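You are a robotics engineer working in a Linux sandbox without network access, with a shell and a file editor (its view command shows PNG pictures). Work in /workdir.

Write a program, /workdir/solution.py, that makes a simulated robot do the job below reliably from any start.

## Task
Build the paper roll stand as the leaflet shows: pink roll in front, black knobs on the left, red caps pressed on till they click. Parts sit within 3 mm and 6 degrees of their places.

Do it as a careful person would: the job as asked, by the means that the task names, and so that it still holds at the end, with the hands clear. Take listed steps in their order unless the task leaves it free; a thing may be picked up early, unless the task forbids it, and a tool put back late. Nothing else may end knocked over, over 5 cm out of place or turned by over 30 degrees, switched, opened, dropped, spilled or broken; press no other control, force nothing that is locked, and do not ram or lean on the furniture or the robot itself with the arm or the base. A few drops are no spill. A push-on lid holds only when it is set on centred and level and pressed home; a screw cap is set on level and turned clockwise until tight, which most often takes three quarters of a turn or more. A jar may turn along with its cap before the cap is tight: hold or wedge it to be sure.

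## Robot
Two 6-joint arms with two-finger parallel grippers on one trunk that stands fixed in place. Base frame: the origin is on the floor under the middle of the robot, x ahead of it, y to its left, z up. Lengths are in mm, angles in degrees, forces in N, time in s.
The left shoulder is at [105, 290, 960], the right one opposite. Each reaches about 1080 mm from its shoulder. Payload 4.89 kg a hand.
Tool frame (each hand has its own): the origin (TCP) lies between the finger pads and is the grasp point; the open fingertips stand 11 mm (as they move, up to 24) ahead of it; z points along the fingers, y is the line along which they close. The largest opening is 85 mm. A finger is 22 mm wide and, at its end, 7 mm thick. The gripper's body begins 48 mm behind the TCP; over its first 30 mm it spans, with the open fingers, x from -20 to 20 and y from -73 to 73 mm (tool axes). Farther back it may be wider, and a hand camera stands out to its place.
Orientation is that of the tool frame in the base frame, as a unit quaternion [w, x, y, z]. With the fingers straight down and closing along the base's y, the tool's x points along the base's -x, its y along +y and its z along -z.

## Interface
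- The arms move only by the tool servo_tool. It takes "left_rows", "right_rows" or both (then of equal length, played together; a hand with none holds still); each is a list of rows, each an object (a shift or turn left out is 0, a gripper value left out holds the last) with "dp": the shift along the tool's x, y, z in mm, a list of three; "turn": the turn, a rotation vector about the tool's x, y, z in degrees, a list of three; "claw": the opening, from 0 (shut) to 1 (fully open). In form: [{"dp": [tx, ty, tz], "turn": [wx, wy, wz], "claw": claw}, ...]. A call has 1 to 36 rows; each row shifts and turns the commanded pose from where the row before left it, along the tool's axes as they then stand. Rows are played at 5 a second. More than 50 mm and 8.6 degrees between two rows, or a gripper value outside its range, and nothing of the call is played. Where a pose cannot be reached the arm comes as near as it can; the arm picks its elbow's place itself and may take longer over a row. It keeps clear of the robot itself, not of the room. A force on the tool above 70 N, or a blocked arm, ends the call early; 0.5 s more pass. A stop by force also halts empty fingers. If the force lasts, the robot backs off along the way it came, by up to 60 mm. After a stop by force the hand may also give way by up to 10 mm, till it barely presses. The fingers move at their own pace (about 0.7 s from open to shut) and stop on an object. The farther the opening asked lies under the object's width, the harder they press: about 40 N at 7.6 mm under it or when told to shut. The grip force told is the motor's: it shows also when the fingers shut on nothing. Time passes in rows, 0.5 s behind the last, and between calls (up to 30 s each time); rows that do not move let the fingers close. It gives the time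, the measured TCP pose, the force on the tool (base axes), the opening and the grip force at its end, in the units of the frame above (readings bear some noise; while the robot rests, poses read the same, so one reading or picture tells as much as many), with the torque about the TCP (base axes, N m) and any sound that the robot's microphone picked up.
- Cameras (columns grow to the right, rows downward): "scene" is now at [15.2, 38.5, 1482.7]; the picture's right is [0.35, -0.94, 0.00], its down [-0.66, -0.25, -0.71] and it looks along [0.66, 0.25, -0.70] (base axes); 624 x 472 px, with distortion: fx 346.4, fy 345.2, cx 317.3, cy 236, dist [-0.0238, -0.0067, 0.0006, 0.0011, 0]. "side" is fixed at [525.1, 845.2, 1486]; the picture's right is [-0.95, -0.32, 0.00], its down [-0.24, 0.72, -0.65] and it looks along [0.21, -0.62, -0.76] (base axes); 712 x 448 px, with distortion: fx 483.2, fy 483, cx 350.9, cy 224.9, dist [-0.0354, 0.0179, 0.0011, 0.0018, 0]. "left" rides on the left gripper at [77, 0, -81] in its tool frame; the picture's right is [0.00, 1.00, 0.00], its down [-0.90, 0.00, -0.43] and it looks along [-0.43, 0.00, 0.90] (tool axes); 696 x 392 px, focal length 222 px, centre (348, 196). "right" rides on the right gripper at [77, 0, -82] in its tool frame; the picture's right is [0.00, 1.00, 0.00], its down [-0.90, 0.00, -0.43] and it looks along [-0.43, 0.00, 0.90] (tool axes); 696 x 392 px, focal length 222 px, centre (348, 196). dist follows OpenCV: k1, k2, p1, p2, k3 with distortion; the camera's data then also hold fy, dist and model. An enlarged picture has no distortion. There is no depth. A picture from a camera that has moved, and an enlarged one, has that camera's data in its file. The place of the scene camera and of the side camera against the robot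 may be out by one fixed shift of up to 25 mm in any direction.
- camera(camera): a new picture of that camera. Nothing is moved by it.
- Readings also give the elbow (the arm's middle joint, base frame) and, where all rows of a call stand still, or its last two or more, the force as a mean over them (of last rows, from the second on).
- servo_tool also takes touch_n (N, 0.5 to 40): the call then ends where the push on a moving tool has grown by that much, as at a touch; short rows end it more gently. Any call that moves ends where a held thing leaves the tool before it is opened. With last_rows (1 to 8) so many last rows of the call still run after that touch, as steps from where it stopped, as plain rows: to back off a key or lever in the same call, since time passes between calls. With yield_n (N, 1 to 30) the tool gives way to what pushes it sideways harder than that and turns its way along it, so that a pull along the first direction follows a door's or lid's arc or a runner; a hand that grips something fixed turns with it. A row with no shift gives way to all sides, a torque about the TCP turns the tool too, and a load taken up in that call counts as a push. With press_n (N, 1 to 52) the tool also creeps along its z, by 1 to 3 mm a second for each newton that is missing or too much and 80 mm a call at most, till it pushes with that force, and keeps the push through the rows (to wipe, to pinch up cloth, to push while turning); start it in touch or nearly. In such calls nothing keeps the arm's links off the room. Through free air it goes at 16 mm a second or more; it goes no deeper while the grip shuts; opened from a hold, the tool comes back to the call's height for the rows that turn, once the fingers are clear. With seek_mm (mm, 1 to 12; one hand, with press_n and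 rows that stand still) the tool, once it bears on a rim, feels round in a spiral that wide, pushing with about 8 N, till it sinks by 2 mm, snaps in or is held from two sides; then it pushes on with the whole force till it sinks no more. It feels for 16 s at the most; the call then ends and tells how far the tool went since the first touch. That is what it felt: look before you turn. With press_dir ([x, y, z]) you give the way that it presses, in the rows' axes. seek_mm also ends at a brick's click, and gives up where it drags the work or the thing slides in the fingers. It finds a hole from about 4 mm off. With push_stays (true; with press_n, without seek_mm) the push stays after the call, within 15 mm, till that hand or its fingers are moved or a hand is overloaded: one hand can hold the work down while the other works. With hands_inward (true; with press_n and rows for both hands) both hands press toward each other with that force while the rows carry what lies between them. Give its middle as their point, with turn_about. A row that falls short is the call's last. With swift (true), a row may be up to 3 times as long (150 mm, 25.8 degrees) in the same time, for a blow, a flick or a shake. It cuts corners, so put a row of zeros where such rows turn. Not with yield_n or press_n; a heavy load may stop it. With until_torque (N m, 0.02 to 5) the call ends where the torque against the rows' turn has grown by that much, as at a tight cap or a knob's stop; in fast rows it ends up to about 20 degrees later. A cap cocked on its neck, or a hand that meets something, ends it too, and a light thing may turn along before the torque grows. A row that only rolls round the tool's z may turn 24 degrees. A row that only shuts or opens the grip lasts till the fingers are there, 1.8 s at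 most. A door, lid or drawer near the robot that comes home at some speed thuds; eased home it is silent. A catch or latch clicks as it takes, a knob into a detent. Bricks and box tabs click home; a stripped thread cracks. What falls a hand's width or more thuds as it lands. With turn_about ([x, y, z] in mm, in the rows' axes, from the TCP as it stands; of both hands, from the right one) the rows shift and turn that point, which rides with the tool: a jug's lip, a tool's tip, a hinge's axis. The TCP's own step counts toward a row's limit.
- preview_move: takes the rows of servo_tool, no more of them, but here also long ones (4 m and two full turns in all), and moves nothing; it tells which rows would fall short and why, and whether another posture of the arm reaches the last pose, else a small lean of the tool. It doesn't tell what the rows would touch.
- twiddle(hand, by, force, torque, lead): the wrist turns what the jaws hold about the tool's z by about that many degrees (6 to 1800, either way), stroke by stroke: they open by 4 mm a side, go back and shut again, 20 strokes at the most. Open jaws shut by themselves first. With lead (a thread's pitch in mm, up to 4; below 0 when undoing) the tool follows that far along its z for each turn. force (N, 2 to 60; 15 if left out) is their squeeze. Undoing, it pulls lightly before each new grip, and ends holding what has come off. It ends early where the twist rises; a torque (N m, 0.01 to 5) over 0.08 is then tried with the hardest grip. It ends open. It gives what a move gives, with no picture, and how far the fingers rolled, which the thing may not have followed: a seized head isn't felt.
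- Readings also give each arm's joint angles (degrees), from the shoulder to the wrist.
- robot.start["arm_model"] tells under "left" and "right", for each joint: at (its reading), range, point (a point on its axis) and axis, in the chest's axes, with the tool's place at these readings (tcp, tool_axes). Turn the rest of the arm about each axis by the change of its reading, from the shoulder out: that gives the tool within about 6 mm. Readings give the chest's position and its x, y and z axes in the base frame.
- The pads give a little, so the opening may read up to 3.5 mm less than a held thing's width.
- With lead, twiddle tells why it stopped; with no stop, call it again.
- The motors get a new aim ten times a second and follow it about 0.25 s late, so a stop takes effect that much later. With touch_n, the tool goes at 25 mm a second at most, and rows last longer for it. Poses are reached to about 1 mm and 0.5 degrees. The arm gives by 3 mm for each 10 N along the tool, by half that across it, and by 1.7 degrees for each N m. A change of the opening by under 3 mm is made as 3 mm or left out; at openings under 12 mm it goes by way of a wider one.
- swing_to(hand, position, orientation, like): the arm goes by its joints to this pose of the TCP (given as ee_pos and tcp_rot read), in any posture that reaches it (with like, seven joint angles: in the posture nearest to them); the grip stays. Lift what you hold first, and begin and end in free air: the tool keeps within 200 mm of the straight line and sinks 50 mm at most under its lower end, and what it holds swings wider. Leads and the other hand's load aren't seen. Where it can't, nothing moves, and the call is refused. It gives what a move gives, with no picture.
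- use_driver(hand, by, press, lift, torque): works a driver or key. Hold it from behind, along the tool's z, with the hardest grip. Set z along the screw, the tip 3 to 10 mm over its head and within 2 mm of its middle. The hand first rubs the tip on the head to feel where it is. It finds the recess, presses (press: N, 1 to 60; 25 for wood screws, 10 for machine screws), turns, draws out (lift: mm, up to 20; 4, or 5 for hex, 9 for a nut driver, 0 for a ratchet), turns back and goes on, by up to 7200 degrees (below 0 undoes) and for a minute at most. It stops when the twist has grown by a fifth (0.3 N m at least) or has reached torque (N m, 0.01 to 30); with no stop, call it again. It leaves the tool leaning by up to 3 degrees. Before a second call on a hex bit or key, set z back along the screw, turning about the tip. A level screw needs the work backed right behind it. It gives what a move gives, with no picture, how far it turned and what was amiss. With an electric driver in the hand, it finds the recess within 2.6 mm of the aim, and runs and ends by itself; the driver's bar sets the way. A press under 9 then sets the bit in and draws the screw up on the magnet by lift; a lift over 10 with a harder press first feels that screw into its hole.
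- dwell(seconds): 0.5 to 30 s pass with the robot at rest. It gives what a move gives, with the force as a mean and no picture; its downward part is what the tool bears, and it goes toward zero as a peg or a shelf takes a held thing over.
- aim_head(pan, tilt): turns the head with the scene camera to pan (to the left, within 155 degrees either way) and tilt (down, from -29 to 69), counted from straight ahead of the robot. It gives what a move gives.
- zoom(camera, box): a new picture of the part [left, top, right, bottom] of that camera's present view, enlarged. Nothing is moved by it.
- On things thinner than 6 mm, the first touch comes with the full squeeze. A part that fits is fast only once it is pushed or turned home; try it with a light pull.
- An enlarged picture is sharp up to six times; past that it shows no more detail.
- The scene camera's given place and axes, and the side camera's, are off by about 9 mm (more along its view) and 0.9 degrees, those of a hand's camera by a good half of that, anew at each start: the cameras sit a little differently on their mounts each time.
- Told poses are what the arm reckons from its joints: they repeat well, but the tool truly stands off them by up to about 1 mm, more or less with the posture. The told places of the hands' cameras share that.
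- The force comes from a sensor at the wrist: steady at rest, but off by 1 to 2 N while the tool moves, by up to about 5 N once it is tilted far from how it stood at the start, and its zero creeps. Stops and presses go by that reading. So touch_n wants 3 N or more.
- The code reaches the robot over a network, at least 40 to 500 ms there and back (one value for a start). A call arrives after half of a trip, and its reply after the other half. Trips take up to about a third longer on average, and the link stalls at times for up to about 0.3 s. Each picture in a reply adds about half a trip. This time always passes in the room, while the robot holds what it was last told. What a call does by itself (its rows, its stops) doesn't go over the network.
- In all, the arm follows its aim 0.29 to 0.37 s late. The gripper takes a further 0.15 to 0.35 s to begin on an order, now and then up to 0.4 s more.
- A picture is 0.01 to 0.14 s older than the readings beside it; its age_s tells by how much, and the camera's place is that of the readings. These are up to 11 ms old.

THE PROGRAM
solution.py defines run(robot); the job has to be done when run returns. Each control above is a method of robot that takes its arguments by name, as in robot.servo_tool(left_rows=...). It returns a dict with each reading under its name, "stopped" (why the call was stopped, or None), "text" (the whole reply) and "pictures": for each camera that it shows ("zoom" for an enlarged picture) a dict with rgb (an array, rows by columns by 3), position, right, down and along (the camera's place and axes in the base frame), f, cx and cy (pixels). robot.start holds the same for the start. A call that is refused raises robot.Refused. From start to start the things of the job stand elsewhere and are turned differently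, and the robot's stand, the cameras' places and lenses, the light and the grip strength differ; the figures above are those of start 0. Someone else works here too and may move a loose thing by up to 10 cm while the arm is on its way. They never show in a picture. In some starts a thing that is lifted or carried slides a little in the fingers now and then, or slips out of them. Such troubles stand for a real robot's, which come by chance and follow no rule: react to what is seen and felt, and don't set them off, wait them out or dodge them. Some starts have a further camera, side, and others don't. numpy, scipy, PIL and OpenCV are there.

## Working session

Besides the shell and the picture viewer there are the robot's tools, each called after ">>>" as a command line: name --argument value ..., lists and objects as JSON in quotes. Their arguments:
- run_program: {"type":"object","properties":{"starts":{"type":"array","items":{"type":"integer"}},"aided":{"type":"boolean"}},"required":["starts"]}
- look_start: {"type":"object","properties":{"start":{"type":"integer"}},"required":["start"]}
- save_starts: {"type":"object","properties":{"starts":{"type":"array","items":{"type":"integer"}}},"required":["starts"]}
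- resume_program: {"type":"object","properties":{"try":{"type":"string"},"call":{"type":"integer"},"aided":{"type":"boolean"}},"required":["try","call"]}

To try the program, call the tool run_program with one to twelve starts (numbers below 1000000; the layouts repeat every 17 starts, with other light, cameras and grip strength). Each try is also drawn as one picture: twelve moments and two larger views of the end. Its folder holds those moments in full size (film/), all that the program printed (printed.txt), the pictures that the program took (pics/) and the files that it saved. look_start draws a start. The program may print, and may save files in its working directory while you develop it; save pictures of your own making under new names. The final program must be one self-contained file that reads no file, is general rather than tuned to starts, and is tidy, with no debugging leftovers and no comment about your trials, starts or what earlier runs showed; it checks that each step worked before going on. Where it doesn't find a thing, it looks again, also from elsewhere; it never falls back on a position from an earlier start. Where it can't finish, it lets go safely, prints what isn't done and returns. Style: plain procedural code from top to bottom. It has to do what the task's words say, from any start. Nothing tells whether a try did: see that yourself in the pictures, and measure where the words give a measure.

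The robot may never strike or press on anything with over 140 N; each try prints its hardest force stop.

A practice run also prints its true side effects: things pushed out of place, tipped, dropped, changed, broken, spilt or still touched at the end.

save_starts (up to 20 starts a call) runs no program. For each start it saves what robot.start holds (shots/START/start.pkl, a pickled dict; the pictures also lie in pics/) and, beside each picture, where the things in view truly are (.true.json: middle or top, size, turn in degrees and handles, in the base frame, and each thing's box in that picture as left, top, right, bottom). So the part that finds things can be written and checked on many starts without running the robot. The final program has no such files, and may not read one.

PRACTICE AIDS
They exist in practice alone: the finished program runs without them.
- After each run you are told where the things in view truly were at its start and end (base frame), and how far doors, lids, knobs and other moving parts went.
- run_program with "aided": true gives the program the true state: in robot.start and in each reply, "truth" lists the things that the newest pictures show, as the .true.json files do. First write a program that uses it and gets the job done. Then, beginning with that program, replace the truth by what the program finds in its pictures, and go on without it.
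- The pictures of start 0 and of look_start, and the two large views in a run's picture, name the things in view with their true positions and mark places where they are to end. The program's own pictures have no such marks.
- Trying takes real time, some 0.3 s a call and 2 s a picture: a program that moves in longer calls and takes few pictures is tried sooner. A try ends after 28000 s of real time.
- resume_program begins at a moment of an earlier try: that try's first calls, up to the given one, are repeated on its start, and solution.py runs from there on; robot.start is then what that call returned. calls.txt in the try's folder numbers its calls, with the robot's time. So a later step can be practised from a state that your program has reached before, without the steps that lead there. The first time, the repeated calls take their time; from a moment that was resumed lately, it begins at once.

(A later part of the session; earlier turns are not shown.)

```bash
cd /workdir; cat src/e_looking.py src/z_main.py src/y_dev.py
```

```text
# ---------------------------------------------------------------- keeping track of the parts

KIT = (('base', ['base']), ('bar', ['bar 1', 'bar 2']), ('pink', ['pink roll']), ('side', ['side 1', 'side 2']),
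       ('brown', ['brown roll']), ('spindle', ['spindle 1', 'spindle 2']), ('cap', ['cap 1', 'cap 2']))
KIND = {name: kind for kind, names in KIT for name in names}


def pose_of(name):
    return W['parts'][name]['T']


def middle_of(name):
    return apply(pose_of(name), np.mean(BOUNDS[KIND[name]], 0))


def set_stand(T):
    """Enters a new pose of the base; the parts that are built in go along."""
    change = T @ inv(pose_of('base'))
    for name in ['base', *W['built']]:
        W['parts'][name]['T'] = change @ pose_of(name)


def view_pose(hand, target, height, aside=0.0):
    """A free pose of the hand whose camera looks down at the target from about that height."""
    out = unit((target - shoulder(hand)) * [1, 1, 0])
    for lift, lean, swing in itertools.product((0, 50, 110), (0, 12, 25, 38), (0, -35, 35)):
        ahead = turn(Z, aside + swing)[:3, :3] @ out
        across = np.cross(Z, ahead)
        T = turn(np.cross(Z, out), -lean) @ frame([0, 0, 0], -Z, across)
        sight = T[:3, :3] @ unit([-0.25, 0, 1])
        T[:3, 3] = target - sight * (height + lift) / -sight[2] - T[:3, :3] @ MOUNT[:3, 3]
        if spare_reach(hand, T) > 10 and clearance(hand, T, 85, W[hand]['load']) > 20:
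            return T
    raise Trouble(f'the {hand} hand has no place to look from')


def look_from_above(hand, target, height, aside=0.0, points=None):
    travel(hand, view_pose(hand, np.asarray(target, float), height, aside), 85)
    return snap(hand, points)


def track(name, views, freedom=ON_TABLE, far=15, angle=6, axes=None):
    """Corrects a part's pose from the views; false if it is not seen near where it was."""
    kind = KIND[name]
    axes = shift(middle_of(name)) if axes is None else axes
    T, agree = fit_widely(kind, pose_of(name), views, freedom, [name], axes, far, angle)
    log('track', name, (inv(pose_of(name)) @ T)[:3, 3], rotvec(inv(pose_of(name)) @ T), agree, 'view', views[0].get('id'))  # DEV
    if agree < GOOD_FIT[kind]:
        return False
    W['parts'][name]['T'] = T
    return True


def track_stand(view):
    """Corrects the pose of the stand from a view, seeking farther if it is in doubt; false if it is not seen.

    What tilt the view shows is the camera's: 'levelled' gets the camera's pose that goes with the level stand.
    """
    stand, seen, best = pose_of('base'), None, 0.0
    for far, angle in ((0, 0), (15, 6), (120, 36)):
        T = fit_widely('stand', stand, [view], ON_TABLE, None, stand, far, angle)[0]
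        T, agree = fit('stand', T, [view], ANY_WAY, None, T, (2.5, 1.5, 1, 1))
        log('stand', (inv(stand) @ T)[:3, 3], rotvec(inv(stand) @ T), agree, 'view', view.get('id'))  # DEV
        if agree > best + 0.05 and T[2, 2] > np.cos(np.radians(1.5)) and abs(T[2, 3] - W['table']) < 4:
            seen, best = T, agree
        if best > 0.7:
            break
    if best < 0.58:
        return False
    pivot = np.clip(apply(inv(seen), view['tool'][:3, 3]), [-95, -75, 0], [95, 75, 50])
    set_stand(shift(apply(seen, pivot)) @ turn(Z, heading(seen[:, 0])) @ shift(-pivot))
    view['levelled'] = pose_of('base') @ inv(seen) @ view['T']
    return True


def find_stand(hand):
    """Looks at the stand from above, from more places if need be; gives the view that shows it."""
    for x, y, height, aside in ((0, 0, 250, 0), (0, -80, 330, 40), (0, -80, 330, -40), (90, 0, 330, 0), (-90, 0, 330, 0)):
        view = look_from_above(hand, pose_of('base')[:3, 3] + W['table frame'][:3, :3] @ [x, y, 40], height, aside)
        if track_stand(view):
            return view
    raise Trouble('the stand was not found')


def hover(hand, tool, opening=None):
    """Goes to the pose that tool() gives over the stand, and makes sure there that the stand is where it was."""
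    for _ in range(4):
        stand = pose_of('base')
        travel(hand, tool(), opening)
        view = snap(hand)
        if not track_stand(view):
            if W[hand]['load']:
                break
            find_stand(hand)
        elif apart(stand, pose_of('base'))[0] < 5:
            return view
    raise Trouble('the stand is not where it was')


def track_in_hand(hand, name, views, freedom=IN_PINCH):
    """Measures how a part lies between the fingers."""
    arm, kind = W[hand], KIND[name]
    T, agree = fit_widely(kind, pose_of(name), views, freedom, [name], arm['T'], 18, 21)
    if kind == 'bar':  # it is seen edge on, so its height and pitch count only if they show clearly
        along = fit(kind, pose_of(name), views, freedom[:1], [name], arm['T'])
        log('   along', along[1], 'full', agree)  # DEV
        T, agree = along if along[1] > agree - 0.3 else (T, agree)
    change = inv(arm['T']) @ T @ inv(arm['load'][name])
    log('in hand', name, change[:3, 3], rotvec(change), agree, 'view', views[0].get('id'))  # DEV
    if agree < GOOD_FIT[kind]:
        raise Trouble(f'{name} is not seen as it should lie in the fingers')
    for held in arm['load']:
        arm['load'][held] = change @ arm['load'][held]
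        W['parts'][held]['T'] = arm['T'] @ arm['load'][held]


def find_again(hand, name):
    """Seeks a part that is not where it was, however it lies, from more and more places."""
    kind, entry, last, views = KIND[name], W['parts'][name], middle_of(name), []
    last[2] = W['table']
    for x, y, radius in ((0, 0, 150), (0, -130, 200), (170, -40, 300), (-170, -40, 300), (0, 90, 300), (340, -60, 520),
                         (-340, -60, 520)):
        try:
            views.append(look_from_above(hand, last + W['table frame'][:3, :3] @ [x, y, 0], 290))
        except Trouble:
            continue
        found = search(kind, [name], views, last, radius, LIES[kind])
        W['parts'].setdefault(name, entry)
        if found:
            W['lost'] = [n for n in W['lost'] if n != name]
            return views
    raise Trouble(f'{name} was not found again')


def mark_surroundings():
    """Keeps the hands off the rests, the leaflet behind the base and whatever stands beside the kit."""
    parts, table = W['parts'], W['table frame']
    for rest, names, height in (('rest', KIT[5][1], 22), ('cradle', ['pink roll', 'brown roll'], 35)):
        if rest not in parts and all(name in parts for name in names):
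            middle = np.mean([middle_of(name) for name in names], 0)
            parts[rest] = {'kind': rest, 'T': shift(*middle[:2], W['table']) @ turn(Z, heading(pose_of(names[0])[:, 0]))}
    parts['leaflet'] = {'kind': 'leaflet', 'T': table @ shift(0, 140, 0)}
    points = np.vstack([apply(inv(table) @ p['T'], SKIN[p['kind']]) for p in parts.values() if p['kind'] in EDGES])
    low, high = W.get('extent', (points.min(0), points.max(0)))
    low, high = W['extent'] = np.minimum(low, points.min(0)), np.maximum(high, points.max(0))
    parts['things on the right'] = {'kind': 'neighbours', 'T': table @ shift(high[0] + 70, 0, 0)}
    parts['things on the left'] = {'kind': 'neighbours', 'T': table @ shift(low[0] - 120, 0, 0) @ turn(Z, 180)}


def label_brightness(T, view):
    """How much brighter the middle of the front face is than its flanks; None if the view does not show it."""
    patch = np.array([[(x, -100, z) for x in np.arange(-26, 27, 2)] for z in np.arange(13, 22)], float)
    spots = [apply(T, patch + [x, 0, 0]) for x in (0, -66, 66)]
    seen = ~hidden(view, spots[0].reshape(-1, 3), ['base']).reshape(patch.shape[:2])
    if unit(view['T'][:3, 3] - spots[0].mean((0, 1))) @ -T[:3, 1] < 0.25 or seen.mean() < 0.4:
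        return None
    blue = [sample(view, view['image'], project(view, s)[0])[..., 2] / W[view['hand']]['white'][2] for s in spots]
    log('label', np.percentile(blue[0][seen], 70), np.median(blue[1]), np.median(blue[2]), seen.mean(), 'view', view.get('id'))  # DEV
    return np.percentile(blue[0][seen], 70) - min(np.median(blue[1]), np.median(blue[2]))


def find_front(hand):
    """Turns the base's frame so that the face with the label is its front."""
    faces = sorted((pose_of('base') @ turn(Z, a) for a in (0, 180)), key=lambda T: T[:3, 1] @ (shoulder(hand) - T[:3, 3]))
    for ahead in (110, 180, 60):
        marks = []
        for T in faces:
            out = unit((T[:3, 3] - shoulder(hand)) * [1, 1, 0])
            if T[:3, 1] @ out > -0.6:
                view = look_from_above(hand, apply(T, [0, -100 - ahead, 0]) + 70 * out, 230,
                                       points=apply(T, [(-100, -100, 17), (100, -100, 17)]))
                marks.append(label_brightness(T, view))
                if (marks[-1] or 0) > 0.15:
                    return set_stand(T)
        if len(marks) == 1 and marks[0] is not None and marks[0] < 0.06:
            return set_stand(faces[1])
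    raise Trouble('the label on the base was not found')


def find_base_roughly():
    """The base as the head camera shows it, turning the head if need be."""
    picture = W['robot'].start['pictures']['scene']
    for pan in (None, 0, 40, -40, 80, -80):
        if pan is not None:
            call('aim_head', pan=pan, tilt=42)
            picture = call('camera', camera='scene')['pictures']['scene']
        view = make_view(picture)
        view['white'] = table_white([view])
        if search('base', ['base'], [view], [450, 0], 750, step=6):
            return W['parts'].pop('base')['T']
    raise Trouble('the base was not found')


def table_frame(base):
    """At the base, square to it, with y away from the robot."""
    away = heading(base[:3, 3])
    return shift(*base[:2, 3], W['table']) @ turn(Z, away + wrap(heading(base[:3, 0]) - away, 90) - 90)


def park(hand):
    travel(hand, frame(shoulder(hand) + [400, 0, 140], -Z, Y), 85)


def take_over(hand):
    """Gets the other hand out of the way, and lets this one's camera see the colour of the table."""
    park(other(hand))
    if 'white' not in W[hand]:
        W[hand]['white'] = table_white([look_from_above(hand, apply(W['table frame'], [0, -40, 0]), 280)])


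def survey():
    """Finds the whole kit with the hand that is nearer to it."""
    rough = find_base_roughly()
    hand = min(HANDS, key=lambda h: norm(rough[:3, 3] - shoulder(h)))
    park(other(hand))
    for h in HANDS:
        for _ in range(3):
            if calibrate_camera(h):
                break
            slide(h, shift(-40, 0, 20) @ W[h]['aim'])
        else:
            raise Trouble(f'the {h} camera does not show the fingers')
    table, views = table_frame(rough), []
    spots = [(-260, -100, 230), (0, -100, 230), (200, -100, 230)]
    for more in (spots, [(-330, -180, 220), (330, -180, 220)], [(-130, -220, 260), (130, -220, 260), (0, -30, 300)]):
        for spot in more:
            travel(hand, drawn_in(hand, frame(apply(table, spot), -Z, -table[:3, 0]), 20), 85)
            views.append(snap(hand))
        W[hand]['white'] = table_white(views)
        for kind, names in KIT:
            missing = [name for name in names if name not in W['parts']]
            if missing and search(kind, missing, views, table[:3, 3], 520) == ['base']:
                W['parts']['base']['T'] = fit('base', pose_of('base'), views, ON_LEVEL)[0]
                W['table'] = pose_of('base')[2, 3]
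                log('table', W['table'])  # DEV
        if all(name in W['parts'] for name in KIND):
            break
    else:
        raise Trouble('not found: ' + ', '.join(name for name in KIND if name not in W['parts']))
    for name in KIND:
        track(name, views, ON_LEVEL if 'roll' in name else ON_TABLE, far=0, angle=0)
    W['table frame'] = table_frame(pose_of('base'))
    W['hull'] = ConvexHull(np.vstack([apply(pose_of(name), SKIN[KIND[name]])[:, :2] for name in KIND])).equations
    mark_surroundings()
    find_front(hand)
    W['hands'] = hand, other(hand)


# ---------------------------------------------------------------- the job

def start_up(robot):
    W.update(robot=robot, parts={}, built=[], places={}, threaded={}, lost=[], table=740.0,
             model=robot.start['arm_model'], chest=np.array(robot.start['chest position']))
    for hand in HANDS:
        W[hand] = {'load': {}, 'samples': 1, 'mount': MOUNT}
    take_in(robot.start)
    for hand in HANDS:
        W[hand]['aim'] = W[hand]['T']


def free_hands():
    """Puts back what the hands hold and lifts them off the work."""
    for hand in HANDS:
        arm = W[hand]
        if arm['load']:
            try:
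                slide(hand, raised(hand, arm['aim'], max(0, 30 - room_at(hand, arm['aim']))), 8)
                lay_down(hand, next(iter(arm['load'])), arm['taken from'])
            except Trouble:
                W['lost'] += list(arm['load'])
                if arm['load']:
                    slide(hand, shift(0, 0, W['table'] - arm['T'][2, 3]) @ arm['aim'], 5, touch_n=4)
        if arm['load'] or arm['T'][2, 3] < W['table'] + 150:
            let_go(hand, 8 if arm['load'] or arm['opening'] > 2 else 0, W['table'] + 170 - arm['T'][2, 3])


def take_stock():
    """After a mishap: finds the stand and whatever is not where it was."""
    hand = W['hands'][0]
    take_over(hand)
    find_stand(hand)
    for name in sorted(set(W['lost'])):
        find_again(hand, name)


def persist(step, *arguments):
    for attempt in range(6):
        try:
            if attempt:
                free_hands()
                take_stock()
            return step(*arguments)
        except Trouble as trouble:
            log('TROUBLE', trouble)  # DEV
            print(f'{step.__name__}: {trouble}')
            if attempt == 5 or DEV.get('strict'):  # DEV
                raise  # DEV
            if attempt == 5:
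                raise


def frame_needs():
    hand = W['hands'][0]
    return [(hand, [(shift(s * SIDE_X, 0, SIDE_Z) @ G, cost) for G, cost in side_grips()]) for s in BOTH] + [
        (hand, [(shift(0, s * BAR_Y, BAR_Z) @ G, cost) for G, cost in bar_grips()]) for s in BOTH]


def roll_needs():
    return [(W['hands'][0], [(shift(0, AXLE_Y, AXLE_Z + 50) @ G, cost) for G, cost in roll_grips()[:42]])]


def build():
    persist(survey)
    persist(bring_within_reach, frame_needs(), False)
    for s in BOTH:
        persist(build_in, KIT[3][1], shift(s * SIDE_X, 0, SIDE_Z), side_grips(), 14)
    for s in (1, -1):
        persist(build_in, KIT[1][1], shift(0, s * BAR_Y, BAR_Z), bar_grips(), 20)
    save_state('frame')  # DEV
    persist(bring_within_reach, cap_needs() + roll_needs(), True)
    save_state('moved')  # DEV
    for roll, y in (('pink roll', -AXLE_Y), ('brown roll', AXLE_Y)):
        persist(hang_roll, roll, y)
        persist(push_home, roll)
        save_state(roll[0])  # DEV
    for roll in ('brown roll', 'pink roll'):
        persist(press_cap, roll)
    save_state('caps')  # DEV
    take_over(W['hands'][0])
    for roll in ('brown roll', 'pink roll'):
        persist(centre, roll)
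    inspect(W['hands'][0], W['built'])


def run(robot):
    start_up(robot)
    try:
        build()
    except Trouble as trouble:
        print('not done:', trouble)
        free_hands()
import pickle, time  # DEV
DEV = {'views': [], 'log': None, 'tag': ''}  # DEV
np.set_printoptions(suppress=True, precision=2, linewidth=200)  # DEV


def log(*words):  # DEV
    if DEV['log'] is None: DEV['log'] = open('log.txt', 'w')  # DEV
    words = [round(float(w), 2) if isinstance(w, (float, np.floating)) else w for w in words]  # DEV
    print(f"[{W.get('reply', {}).get('t', 0):.0f}|{DEV.get('n', 0)}]", *words, file=DEV['log'], flush=True)  # DEV


def dev_call(control, arguments, reply):  # DEV
    DEV['n'] = DEV.get('n', 0) + 1  # DEV
    if reply.get('truth'): DEV['truth'] = reply['truth']  # DEV
    extra = [l for l in reply['text'].split('\n') if l and not l.startswith(('t:', 'left_', 'right_', 'chest', 'head pan', 'left joints', 'right joints'))]  # DEV
    if control == 'servo_tool' and (extra or len(arguments) > 1):  # DEV
        h = 'left' if 'left_rows' in arguments else 'right'  # DEV
        log('   ', h, {k: v for k, v in arguments.items() if 'rows' not in k}, W[h]['T'][:3, 3], 'F', W[h]['force'], 'w', W[h]['opening'], ' | '.join(extra).replace('; the commanded pose now lies on the row\'s line, as far along as the tool got', '')[:330])  # DEV


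def dev_view(view, rgb):  # DEV
    if DEV.get('off'): return  # DEV
    d = {k: v for k, v in view.items() if k != 'image'}  # DEV
    d.update(png=cv2.imencode('.png', rgb)[1], truth=DEV.get('truth'), parts={n: dict(p) for n, p in W.get('parts', {}).items()}, n=DEV.get('n', 0), table=W.get('table'))  # DEV
    view['id'] = d['id'] = len(DEV['views']); DEV['views'].append(0)  # DEV
    with open('views.pkl', 'ab') as f: pickle.dump(d, f)  # DEV




def save_state(tag):  # DEV
    pickle.dump({k: v for k, v in W.items() if k != 'robot'}, open(f'W_{tag}.pkl', 'wb')); log('SAVED', tag)  # DEV


def load_state(robot, path, n):  # DEV
    W.update(pickle.load(open(path, 'rb'))); W['robot'] = robot; DEV['n'] = n  # DEV
```

```bash
cd /workdir; cat src/f_handling.py src/g_stand.py
```

```text
# ---------------------------------------------------------------- gripping, seating and dragging

SPINDLE_GRIP = 60  # from the knob


def pinch(width, pad_middle, z, y, cost):
    """A grip (the tool's pose in the part's frame) both ways round, by a spot 12 mm behind the fingertips."""
    origin = np.array(pad_middle, float) - unit(z) * (fingertip(width) - 12)
    return [(frame(origin, z, s * np.array(y, float)), cost) for s in BOTH]


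def leaning(angle, toward):
    """Downward, leaning by that angle toward a level direction."""
    return np.sin(np.radians(angle)) * np.array(toward, float) - np.cos(np.radians(angle)) * Z


def side_grips():
    return [grip for lean in (0, -12, 12, -24, 24, -36, 36) for y in (0, -12, 12) for z, cost in ((76, 0), (84, 2))
            for grip in pinch(20, (0, y, z), leaning(lean, Y), X, abs(lean) / 8 + abs(y) / 6 + cost)]


def bar_grips():
    return [grip for lean in (0, -15, 15, -30, 30) for x in (0, -20, 20, -40, 40, -55, 55, -75, 75)
            for grip in pinch(12, (x, 0, 16.5 + abs(lean) / 9), leaning(lean, X), Y, abs(lean) / 6 + abs(x) / 12)]


def roll_grips():
    return [(turn(X, swing) @ G, cost + abs(swing) / 5) for swing in (0, -10, 10, -20, 20)
            for lean in (0, -12, 12, -24, 24, -36, 36) for x in (0, -20, 20) for deep, extra in ((8, 0), (5, 2))
            for G, cost in pinch(52, (x, 0, (12 - deep) * np.cos(np.radians(lean))), leaning(lean, X), Y,
                                 abs(lean) / 8 + abs(x) / 10 + extra)]


def spindle_grips(either_way=False):
    """Grips on the shaft, leaning so that the camera sights along it from behind the knob."""
    return [(turn(X, swing) @ G, cost + abs(swing) / 5 + (height - 4) / 2) for swing in (0, -15, 15, -30, 30)
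            for lean in (18, 10, 30) + (0, -15, -30) * either_way for height in (4, 7)
            for G, cost in pinch(16, (SPINDLE_GRIP, 0, height), leaning(lean, X), Y, abs(lean - 18) / 6)
            if either_way or G[0, 0] < 0]


def cap_grips():
    """Grips at a slant, so that the cap can be taken standing and pressed on lying."""
    grips = []
    for slant, cost in ((40, 0), (30, 1.5), (50, 1.5)):
        sin, cos = np.sin(np.radians(slant)), np.cos(np.radians(slant))
        z = np.array([-cos, 0, -sin])
        pair = pinch(26, np.array([3.5 + 11 * sin, 0, -11 * cos]) - 12 * z, z, Y, cost)
        grips += [(G, cost + 3 * (G[2, 0] < 0)) for G, cost in pair]
    return grips


def reach_cost(hand, T, lift=45):
    """What it costs to work at T and just above it; infinite if that is out of reach."""
    spare, roll = posture(hand, T)[:2]
    spare = min(spare, posture(hand, shift(0, 0, lift) @ T)[0])
    if spare < 8 or abs(roll) > 160:
        return np.inf
    return max(0, 35 - spare) / 8 + max(0, abs(roll) - 100) / 20 + abs(roll) / 200


def same_poses(name):
    """The poses to grip a part from that leave it as it lies; a round part gets its z upward."""
    T, kind = pose_of(name), KIND[name]
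    if kind in ('side', 'bar'):
        return [T]
    if abs(T[2, 0]) > 0.7:
        return [T @ turn(X, a) for a in range(0, 360, 20)]
    across = np.cross(Z, T[:3, 0])
    return [frame(T[:3, 3], np.cross(T[:3, 0], across), across)]


def choose_grip(hand, name, grips, goals, skip=()):
    """The best grip that takes a part from where it lies to one of the goals: grip, start, goal and opening."""
    width, skip, starts = WIDTH[KIND[name]], [name, *skip], same_poses(name)
    options = []
    for G, cost in grips:
        takes = [(reach_cost(hand, T @ G), T) for T in starts]
        takes = [take for take in takes if take[0] < np.inf]
        puts = [(reach_cost(hand, T @ G) + extra, T) for T, extra in goals] if takes else []
        options += [(cost + a + b, G, start, goal) for a, start in takes for b, goal in puts if b < np.inf]
    best, known = (np.inf,), {}

    def room(T):
        key = T.round(2).tobytes()
        if key not in known:
            known[key] = clearance(hand, T, width + 5, skip, 8)
        return known[key]

    for cost, G, start, goal in sorted(options, key=lambda option: option[0]):
        if cost > best[0]:
            break
        if room(start @ G) > -1 and room(goal @ G) > -1:
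            cost += 2 * (max(0, 3 - room(start @ G)) + max(0, 2 - room(goal @ G)))
            if cost < best[0]:
                best = cost, G, start, goal, width + 5 + np.clip(room(start @ G) - 1, 0, 6)
    log('grip', name, len(options), *([best[0], best[1][:3, 3], 'z', (best[2] @ best[1])[:3, 2], 'room', room(best[2] @ best[1]), room(best[3] @ best[1])] if best[1:] else ['none']))  # DEV
    return best[1:] or None


def raised(hand, T, height):
    return drawn_in(hand, shift(0, 0, height) @ T, 3)


def close_on(hand, width):
    set_fingers(hand, max(0, width - 9))
    log('closed', W[hand]['opening'], 'F', W[hand]['force'], W['reply'][hand + '_grip_force'])  # DEV
    if not width - 4 < W[hand]['opening'] < width + 2:
        raise Trouble('the grip missed')


def let_go(hand, gap=6.0, height=50):
    """Opens the fingers a little and lifts them off."""
    set_fingers(hand, W[hand]['opening'] + gap)
    W[hand]['load'] = {}
    slide(hand, raised(hand, W[hand]['aim'], height), 15)


def hand_for(name, grips, goals, skip=()):
    """The hand that can take a part to one of the goals, made ready for it; None if neither can."""
    for hand in W['hands']:
        if choose_grip(hand, name, grips, goals, skip):
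            take_over(hand)
            return hand
    return None


def pick_up(hand, name, grips, goals, skip=(), riders=(), lift=40):
    """Takes a part, after a last look at it, with a grip that suits one of the goals; gives that goal's number."""
    kind = KIND[name]
    choice = choose_grip(hand, name, grips, goals, [*skip, *riders])
    if choice is None:
        raise Trouble(f'{name} cannot be gripped where it lies')
    G, start, goal, opening = choice
    W['parts'][name]['T'] = start
    travel(hand, raised(hand, start @ G, 55), 60 if kind in ('side', 'bar', 'spindle') else 85)
    views = [snap(hand)]
    if not (track(name, views, ON_TABLE[:2] if abs(start[2, 0]) > 0.7 else ON_TABLE)
            and colour_agrees(kind, pose_of(name), views, 0)):
        W['lost'] += [name, *riders]
        raise Trouble(f'{name} is not where it was')
    for rider in riders:
        W['parts'][rider]['T'] = pose_of(name) @ inv(start) @ pose_of(rider)
    grip = pose_of(name) @ G
    if apart(start @ G, grip)[0] > 5:
        raise Trouble(f'{name} has been moved')
    slide(hand, raised(hand, grip, 42), opening=opening)
    if slide(hand, grip, 5, touch_n=6) and apart(W[hand]['T'], grip)[0] > 3:
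        W['lost'] += [name, *riders]
        raise Trouble(f'the fingers met something on their way to {name}')
    close_on(hand, WIDTH[kind])
    centred = inv(W[hand]['T'] @ shift(0, (inv(W[hand]['T']) @ grip)[1, 3], 0))
    W[hand].update({'load': {held: centred @ pose_of(held) for held in (name, *riders)},
                    'held width': W[hand]['opening'], 'taken from': pose_of(name)})
    if slide(hand, raised(hand, grip, lift), 10):
        raise Trouble(f'{name} could not be lifted')
    log('lifted', name, 'F', W[hand]['force'], W['reply'][hand + '_wrist_torque'])  # DEV
    return next(k for k, (T, _) in enumerate(goals) if T is goal)


def tool_for(hand, name, T):
    return T @ inv(W[hand]['load'][name])


def lay_down(hand, name, T):
    """Sets the held part down at T and lets go of it."""
    travel(hand, raised(hand, tool_for(hand, name, T), 30))
    try:
        track_in_hand(hand, name, [snap(hand)])
    except Trouble:
        W['lost'] += list(W[hand]['load'])
    slide(hand, tool_for(hand, name, shift(0, 0, 20 if name in W['lost'] else 8) @ T), 10)
    slide(hand, tool_for(hand, name, shift(0, 0, -5) @ T), 3, touch_n=4)
    if W[hand]['load'].keys() == {name}:
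        W[hand]['load'] = {}
        W['parts'][name]['T'] = T
    let_go(hand, 10, 60)


def move_to_table(name, grips, spots):
    """Takes a part to one of the spots on the table; gives that spot's number."""
    hand = hand_for(name, grips, spots)
    if hand is None:
        raise Trouble(f'{name} cannot be taken to a free spot')
    k = pick_up(hand, name, grips, spots)
    lay_down(hand, name, spots[k][0])
    set_fingers(hand, 85)
    if not track(name, [snap(hand)], far=25, angle=12):
        W['lost'].append(name)
        raise Trouble(f'{name} did not stay where it was laid')
    return k


def beyond_table(points):
    """How far the points reach out of the part of the table that the kit lay on."""
    return max(0, (points[:, :2] @ W['hull'][:, :2].T + W['hull'][:, 2]).max())


def free_spots(name, lie):
    """The roomiest poses on the table for a part that rests in the given way, with their costs."""
    points = apply(lie, SKIN[KIND[name]])
    centred = shift(-points.mean(0) * [1, 1, 0]) @ lie
    points, spots = apply(centred, SKIN[KIND[name]][::7]), []
    for yaw in range(0, 360, 45):
        options = []
        for x, y in itertools.product(range(-360, 361, 40), range(-220, 101, 40)):
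            T = W['table frame'] @ shift(x, y, 0) @ turn(Z, yaw)
            if beyond_table(apply(T, points)) < 5:
                gap = gap_to_parts(apply(T, points), [name], 80)
                options += [(T @ centred, (80 - gap) / 8 + np.hypot(x, y) / 200)] * int(gap > 15)
        spots += sorted(options, key=lambda option: option[1])[:2]
    return spots


def seat(hand, name, place, depth):
    """Lowers the held part by that depth into its place on the stand, feeling for the way in if need be."""
    def goal(height):
        return tool_for(hand, name, pose_of('base') @ shift(0, 0, height) @ place)

    for attempt in range(3):
        view = hover(hand, lambda: goal(depth + 20))
        track_in_hand(hand, name, [view])
        slide(hand, goal(depth + 4), 10)
        slide(hand, goal(-5), 3, touch_n=5)
        log('seat', name, (inv(place) @ inv(pose_of('base')) @ pose_of(name))[:3, 3])  # DEV
        if attempt and (W[hand]['T'] - goal(0))[2, 3] > 2.5:
            play(hand, [W[hand]['aim']] * 3, press_n=10, seek_mm=4, press_dir=(W[hand]['T'][:3, :3].T @ -Z).tolist())
            log('seek', name, (inv(place) @ inv(pose_of('base')) @ pose_of(name))[:3, 3])  # DEV
        if (W[hand]['T'] - goal(0))[2, 3] < 2.5:
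            return
        slide(hand, shift(0, 0, (goal(depth + 20) - W[hand]['T'])[2, 3]) @ W[hand]['T'], 8)
    raise Trouble(f'{name} does not go into its place')


def enter(name, place):
    """Notes that a part is built in."""
    W['parts'][name]['T'] = pose_of('base') @ place
    W['places'][name] = place
    W['built'] = [n for n in W['built'] if n != name] + [name]


def on_stand(name):
    """A part's pose in the stand's frame."""
    return inv(pose_of('base')) @ pose_of(name)


def misfit(name, views):
    """Measures a built-in part; gives how far its worse end lies from its place, infinite if it is not seen."""
    place, kind = pose_of('base') @ W['places'][name], KIND[name]
    freedom = np.eye(6)[{'side': [2, 0, 1, 5, 4, 3], 'bar': [2, 0, 1, 5, 4]}.get(kind, [0, 2, 1])]
    if not track(name, views, freedom, axes=place @ shift(np.mean(BOUNDS[kind], 0))):
        return np.inf
    ends = np.array(BOUNDS[kind])
    return norm(apply(pose_of(name), ends) - apply(place, ends), axis=1).max()


def inspect(hand, names, doubt=2.0):
    """The misfits of built-in parts, seen from two sides and, where that leaves a doubt, from more."""
    views, corners = [], np.array(list(itertools.product((-115, 115), (-85, 85), (20, 105))))
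    for x, y, aside in ((-70, -120, 0), (120, 0, 0), (-130, 10, -30), (70, -130, 30)):
        target = pose_of('base')[:3, 3] + W['table frame'][:3, :3] @ [x, y, 60]
        view = look_from_above(hand, target, 220, aside, apply(pose_of('base'), corners))
        if not track_stand(view):
            view = find_stand(hand)
        views.append((view, inv(pose_of('base')) @ view['levelled']))
        if len(views) > 1:
            misfits = [misfit(name, [dict(v, T=pose_of('base') @ T) for v, T in views]) for name in names]
            log('misfits', dict(zip(names, np.round(misfits, 1).tolist())))  # DEV
            if max(misfits) < doubt:
                break
    return misfits


def build_in(names, place, grips, depth):
    """Takes one of two like parts and lowers it into the place."""
    goals = [(pose_of('base') @ place @ turn(Z, a), 0) for a in (0, 180)]
    loose = sorted((n for n in names if n not in W['built']), key=lambda n: norm(middle_of(n) - goals[0][0][:3, 3]))
    name = next((n for n in loose if any(choose_grip(hand, n, grips, goals) for hand in W['hands'])), None)
    if name is None:
        name = loose[0]
        move_to_table(name, grips, free_spots(name, np.eye(4)))
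    hand = hand_for(name, grips, goals)
    if hand is None:
        raise Trouble(f'{name} cannot be taken to its place')
    place = place @ turn(Z, 180 * pick_up(hand, name, grips, goals))
    seat(hand, name, place, depth)
    let_go(hand)
    enter(name, place)
    off = inspect(hand, [name])[0]
    if off > 3:
        W['built'].remove(name)
        W['lost'] += [name] * int(off == np.inf)
        raise Trouble(f'{name} does not sit in its place')
    enter(name, place)


# ---------------------------------------------------------------- moving the stand within reach

FORK_SLANT = 31  # between a bar and the line of the fingers when both touch it


def footprint_gaps(poses):
    """For each pose of the base, its distance from the things that lie round it."""
    things = [apply(p['T'], SKIN[p['kind']]) for name, p in W['parts'].items() if name not in ['base', *W['built']]]
    points = np.vstack(things)
    points = points[(points[:, 2] < W['table'] + 45) & (norm(points - pose_of('base')[:3, 3], axis=1) < 480)]
    points = points[np.unique(np.floor(points[:, :2] / 6) @ [1, 1000], return_index=True)[1]]
    return np.array([(abs(apply(inv(T), points)[:, :2]) - [115, 100]).max(1).min() for T in poses])


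def handles(angle):
    """Holds for moving the stand, in its frame: (tool pose, cost, opening, width to shut on or None).

    To slide it, the fingers pinch a bar or the rim.  A pinch does not bear the twist that turning takes,
    so for that the open fingers straddle a bar at a slant, like a fork.
    """
    bars = [inv(pose_of('base')) @ pose_of(name) for name in W['built'] if KIND[name] == 'bar']
    if angle:
        slant = turn(Z, np.sign(angle) * (90 - FORK_SLANT - 5))
        return [(shift(T[:3, 3] + [x, 0, 0]) @ slant @ G, abs(x) / 30, 60, None) for T in bars for x in (0, -12, 12)
                for G, _ in pinch(60, (0, 0, 9), -Z, Y, 0)]
    if bars:
        return [(T @ G, cost, 24, 12) for T in bars for lean in (0, -20, 20) for x in (0, -30, 30)
                for G, cost in pinch(12, (x, 0, 11), leaning(lean, X), Y, abs(lean) / 10 + abs(x) / 30)]
    return [(G, cost, 32, 21.5) for s in BOTH for lean in (0, -15, 15) for y in (0, -45, 45) for G, cost in
            pinch(21.5, (104.2 * s, y, 24.5 + abs(lean) / 7), leaning(lean, Y), X, abs(lean) / 8 + abs(y) / 20)]


def choose_handle(hand, start, goal, angle):
    path = [start] + spaced(start, goal, 25)
    options = []
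    for G, cost, opening, width in handles(angle):
        if abs(np.diff([posture(hand, T @ G)[1] for T in path])).max() < 90:
            options.append((cost + max(reach_cost(hand, T @ G) for T in path), G, opening, width))
    for cost, G, opening, width in sorted(options, key=lambda option: option[0]):
        if cost < np.inf and clearance(hand, pose_of('base') @ G, opening, (), 8) > 0.5:
            return G, opening, width
    return None


def drag(hand, to=None, angle=0):
    """Slides the stand's middle to a place, or turns the stand about its middle."""
    def goal():
        return pose_of('base') @ turn(Z, angle) if angle else shift(to - pose_of('base')[:3, 3]) @ pose_of('base')

    start = pose_of('base')
    handle = choose_handle(hand, start, goal(), angle)
    if handle is None:
        raise Trouble('there is no hold on the stand')
    G, opening, width = handle
    log('drag', start[:2, 3], heading(start[:, 0]), '->', to, angle, 'grip', G[:3, 3], G[:3, 2])  # DEV
    hover(hand, lambda: raised(hand, pose_of('base') @ G, 75), 60)
    if apart(start, pose_of('base'))[0] > 15:
        raise Trouble('the stand has been moved')
    grip = pose_of('base') @ G
    slide(hand, raised(hand, grip, 40), opening=opening)
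    if slide(hand, grip, 5, touch_n=6) and apart(W[hand]['T'], grip)[0] > 3:
        raise Trouble('the fingers met something on their way to the stand')
    if width:
        close_on(hand, width)
    else:
        G = G @ turn(Z, -np.sign(angle) * 5)
    end = goal() @ turn(Z, 3 * np.sign(angle))
    poses = [T @ G for T in spaced(pose_of('base'), end, 10)]
    for _ in range(25):
        batch, poses = poses[:12], poses[12:]
        if play(hand, batch, loaded=True):
            poses = batch[np.argmin([sum(apart(T, W[hand]['T'])) for T in batch]) + 1:] + poses
        log('   dragging', W[hand]['force'], W['reply'][hand + '_wrist_torque'], W[hand]['opening'], *apart(W[hand]['T'], W[hand]['aim']))  # DEV
        if not poses or norm(W[hand]['force']) > 35:
            break
    pose = W[hand]['T'] @ inv(G)
    set_stand(shift(*pose[:2, 3], W['table']) @ turn(Z, heading(pose[:, 0])))
    eased = W[hand]['T'] @ turn(Z, np.sign(angle) * 5)
    if play(hand, [eased], loaded=True):
        play(hand, [eased], loaded=True)
    let_go(hand, 12 if width else 0, 75)
    set_fingers(hand, 60)
    if not track_stand(snap(hand)):
        find_stand(hand)


def stand_moves(hand, goal):
    """Free moves that take the stand to the goal: a slide, a turn and a slide, as far as they are needed."""
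    start = pose_of('base')
    angle = wrap(heading(goal[:, 0]) - heading(start[:, 0]))
    spots = [start[:3, 3]] + [goal[:3, 3] + [x, y, 0] for x in range(-60, 61, 20) for y in range(-60, 61, 20)]
    spots.sort(key=lambda p: 1.5 * norm(p - goal[:3, 3]) + norm(p - start[:3, 3]))
    least = min(6, footprint_gaps([start])[0] - 1)
    for spot in spots[:30] if abs(angle) > 3 else [goal[:3, 3]]:
        A, B = shift(spot - start[:3, 3]) @ start, shift(spot - goal[:3, 3]) @ goal
        legs = [(start, A, 0, least), (A, B, angle, 18), (B, goal, 0, 6)]
        legs = [leg for leg in legs if max(apart(*leg[:2])) > 3]
        if all(footprint_gaps(spaced(a, b, 12)).min() > gap and choose_handle(hand, a, b, turning)
               for a, b, turning, gap in legs):
            return [(b[:3, 3], turning) for a, b, turning, gap in legs]
    return None


def shortfall(T, needs):
    """How badly the hands reach what they need with the stand at T; needs are (hand, tool poses on the stand)."""
    worst = 0
    for hand, tools in needs:
        worst = max(worst, min(reach_cost(hand, T @ G) + cost for G, cost in tools))
        if worst == np.inf:
            break
    return worst


def bring_within_reach(needs, facing):
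    """Slides the stand, no farther than it takes, to where the needs are in reach and, if asked, it faces the robot."""
    hand, table = W['hands'][0], W['table frame']
    for _ in range(3):
        start = pose_of('base')
        yaw = heading((inv(table) @ start)[:, 0])
        now = np.inf if facing and abs(yaw) > 35 else shortfall(start, needs)
        if now < 6:
            return
        here = (inv(table) @ start)[:3, 3]
        yaws = [0, -15, 15, -30, 30] + [yaw] * int(abs(yaw) < 30) if facing else [yaw]
        spots = [(x, y) for x in range(-180, 181, 15) for y in range(30, int(W['extent'][0][1]) + 85, -15)]
        efforts = [(np.hypot(x - here[0], y - here[1]) / 40 + abs(wrap(a - yaw)) / 15 + facing * abs(a) / 30, x, y, a)
                   for x, y in spots for a in yaws]
        goals = [(effort, table @ shift(x, y, 0) @ turn(Z, a)) for effort, x, y, a in sorted(efforts)]
        gaps = footprint_gaps([start] + [T for _, T in goals])
        ranked = []
        for (effort, T), gap in zip(goals, gaps[1:]):
            if gap > 10 and (len(ranked) < 30 or effort < ranked[29][0]):
                ranked.append((effort + shortfall(T, needs) + max(0, 45 - gap) / 10, T))
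                ranked.sort(key=lambda item: item[0])
        moves = next(filter(None, (stand_moves(hand, T) for cost, T in ranked[:30] if cost < now - 2)), None)
        if moves is None:
            return
        take_over(hand)
        for to, angle in moves:
            drag(hand, to, angle)
```

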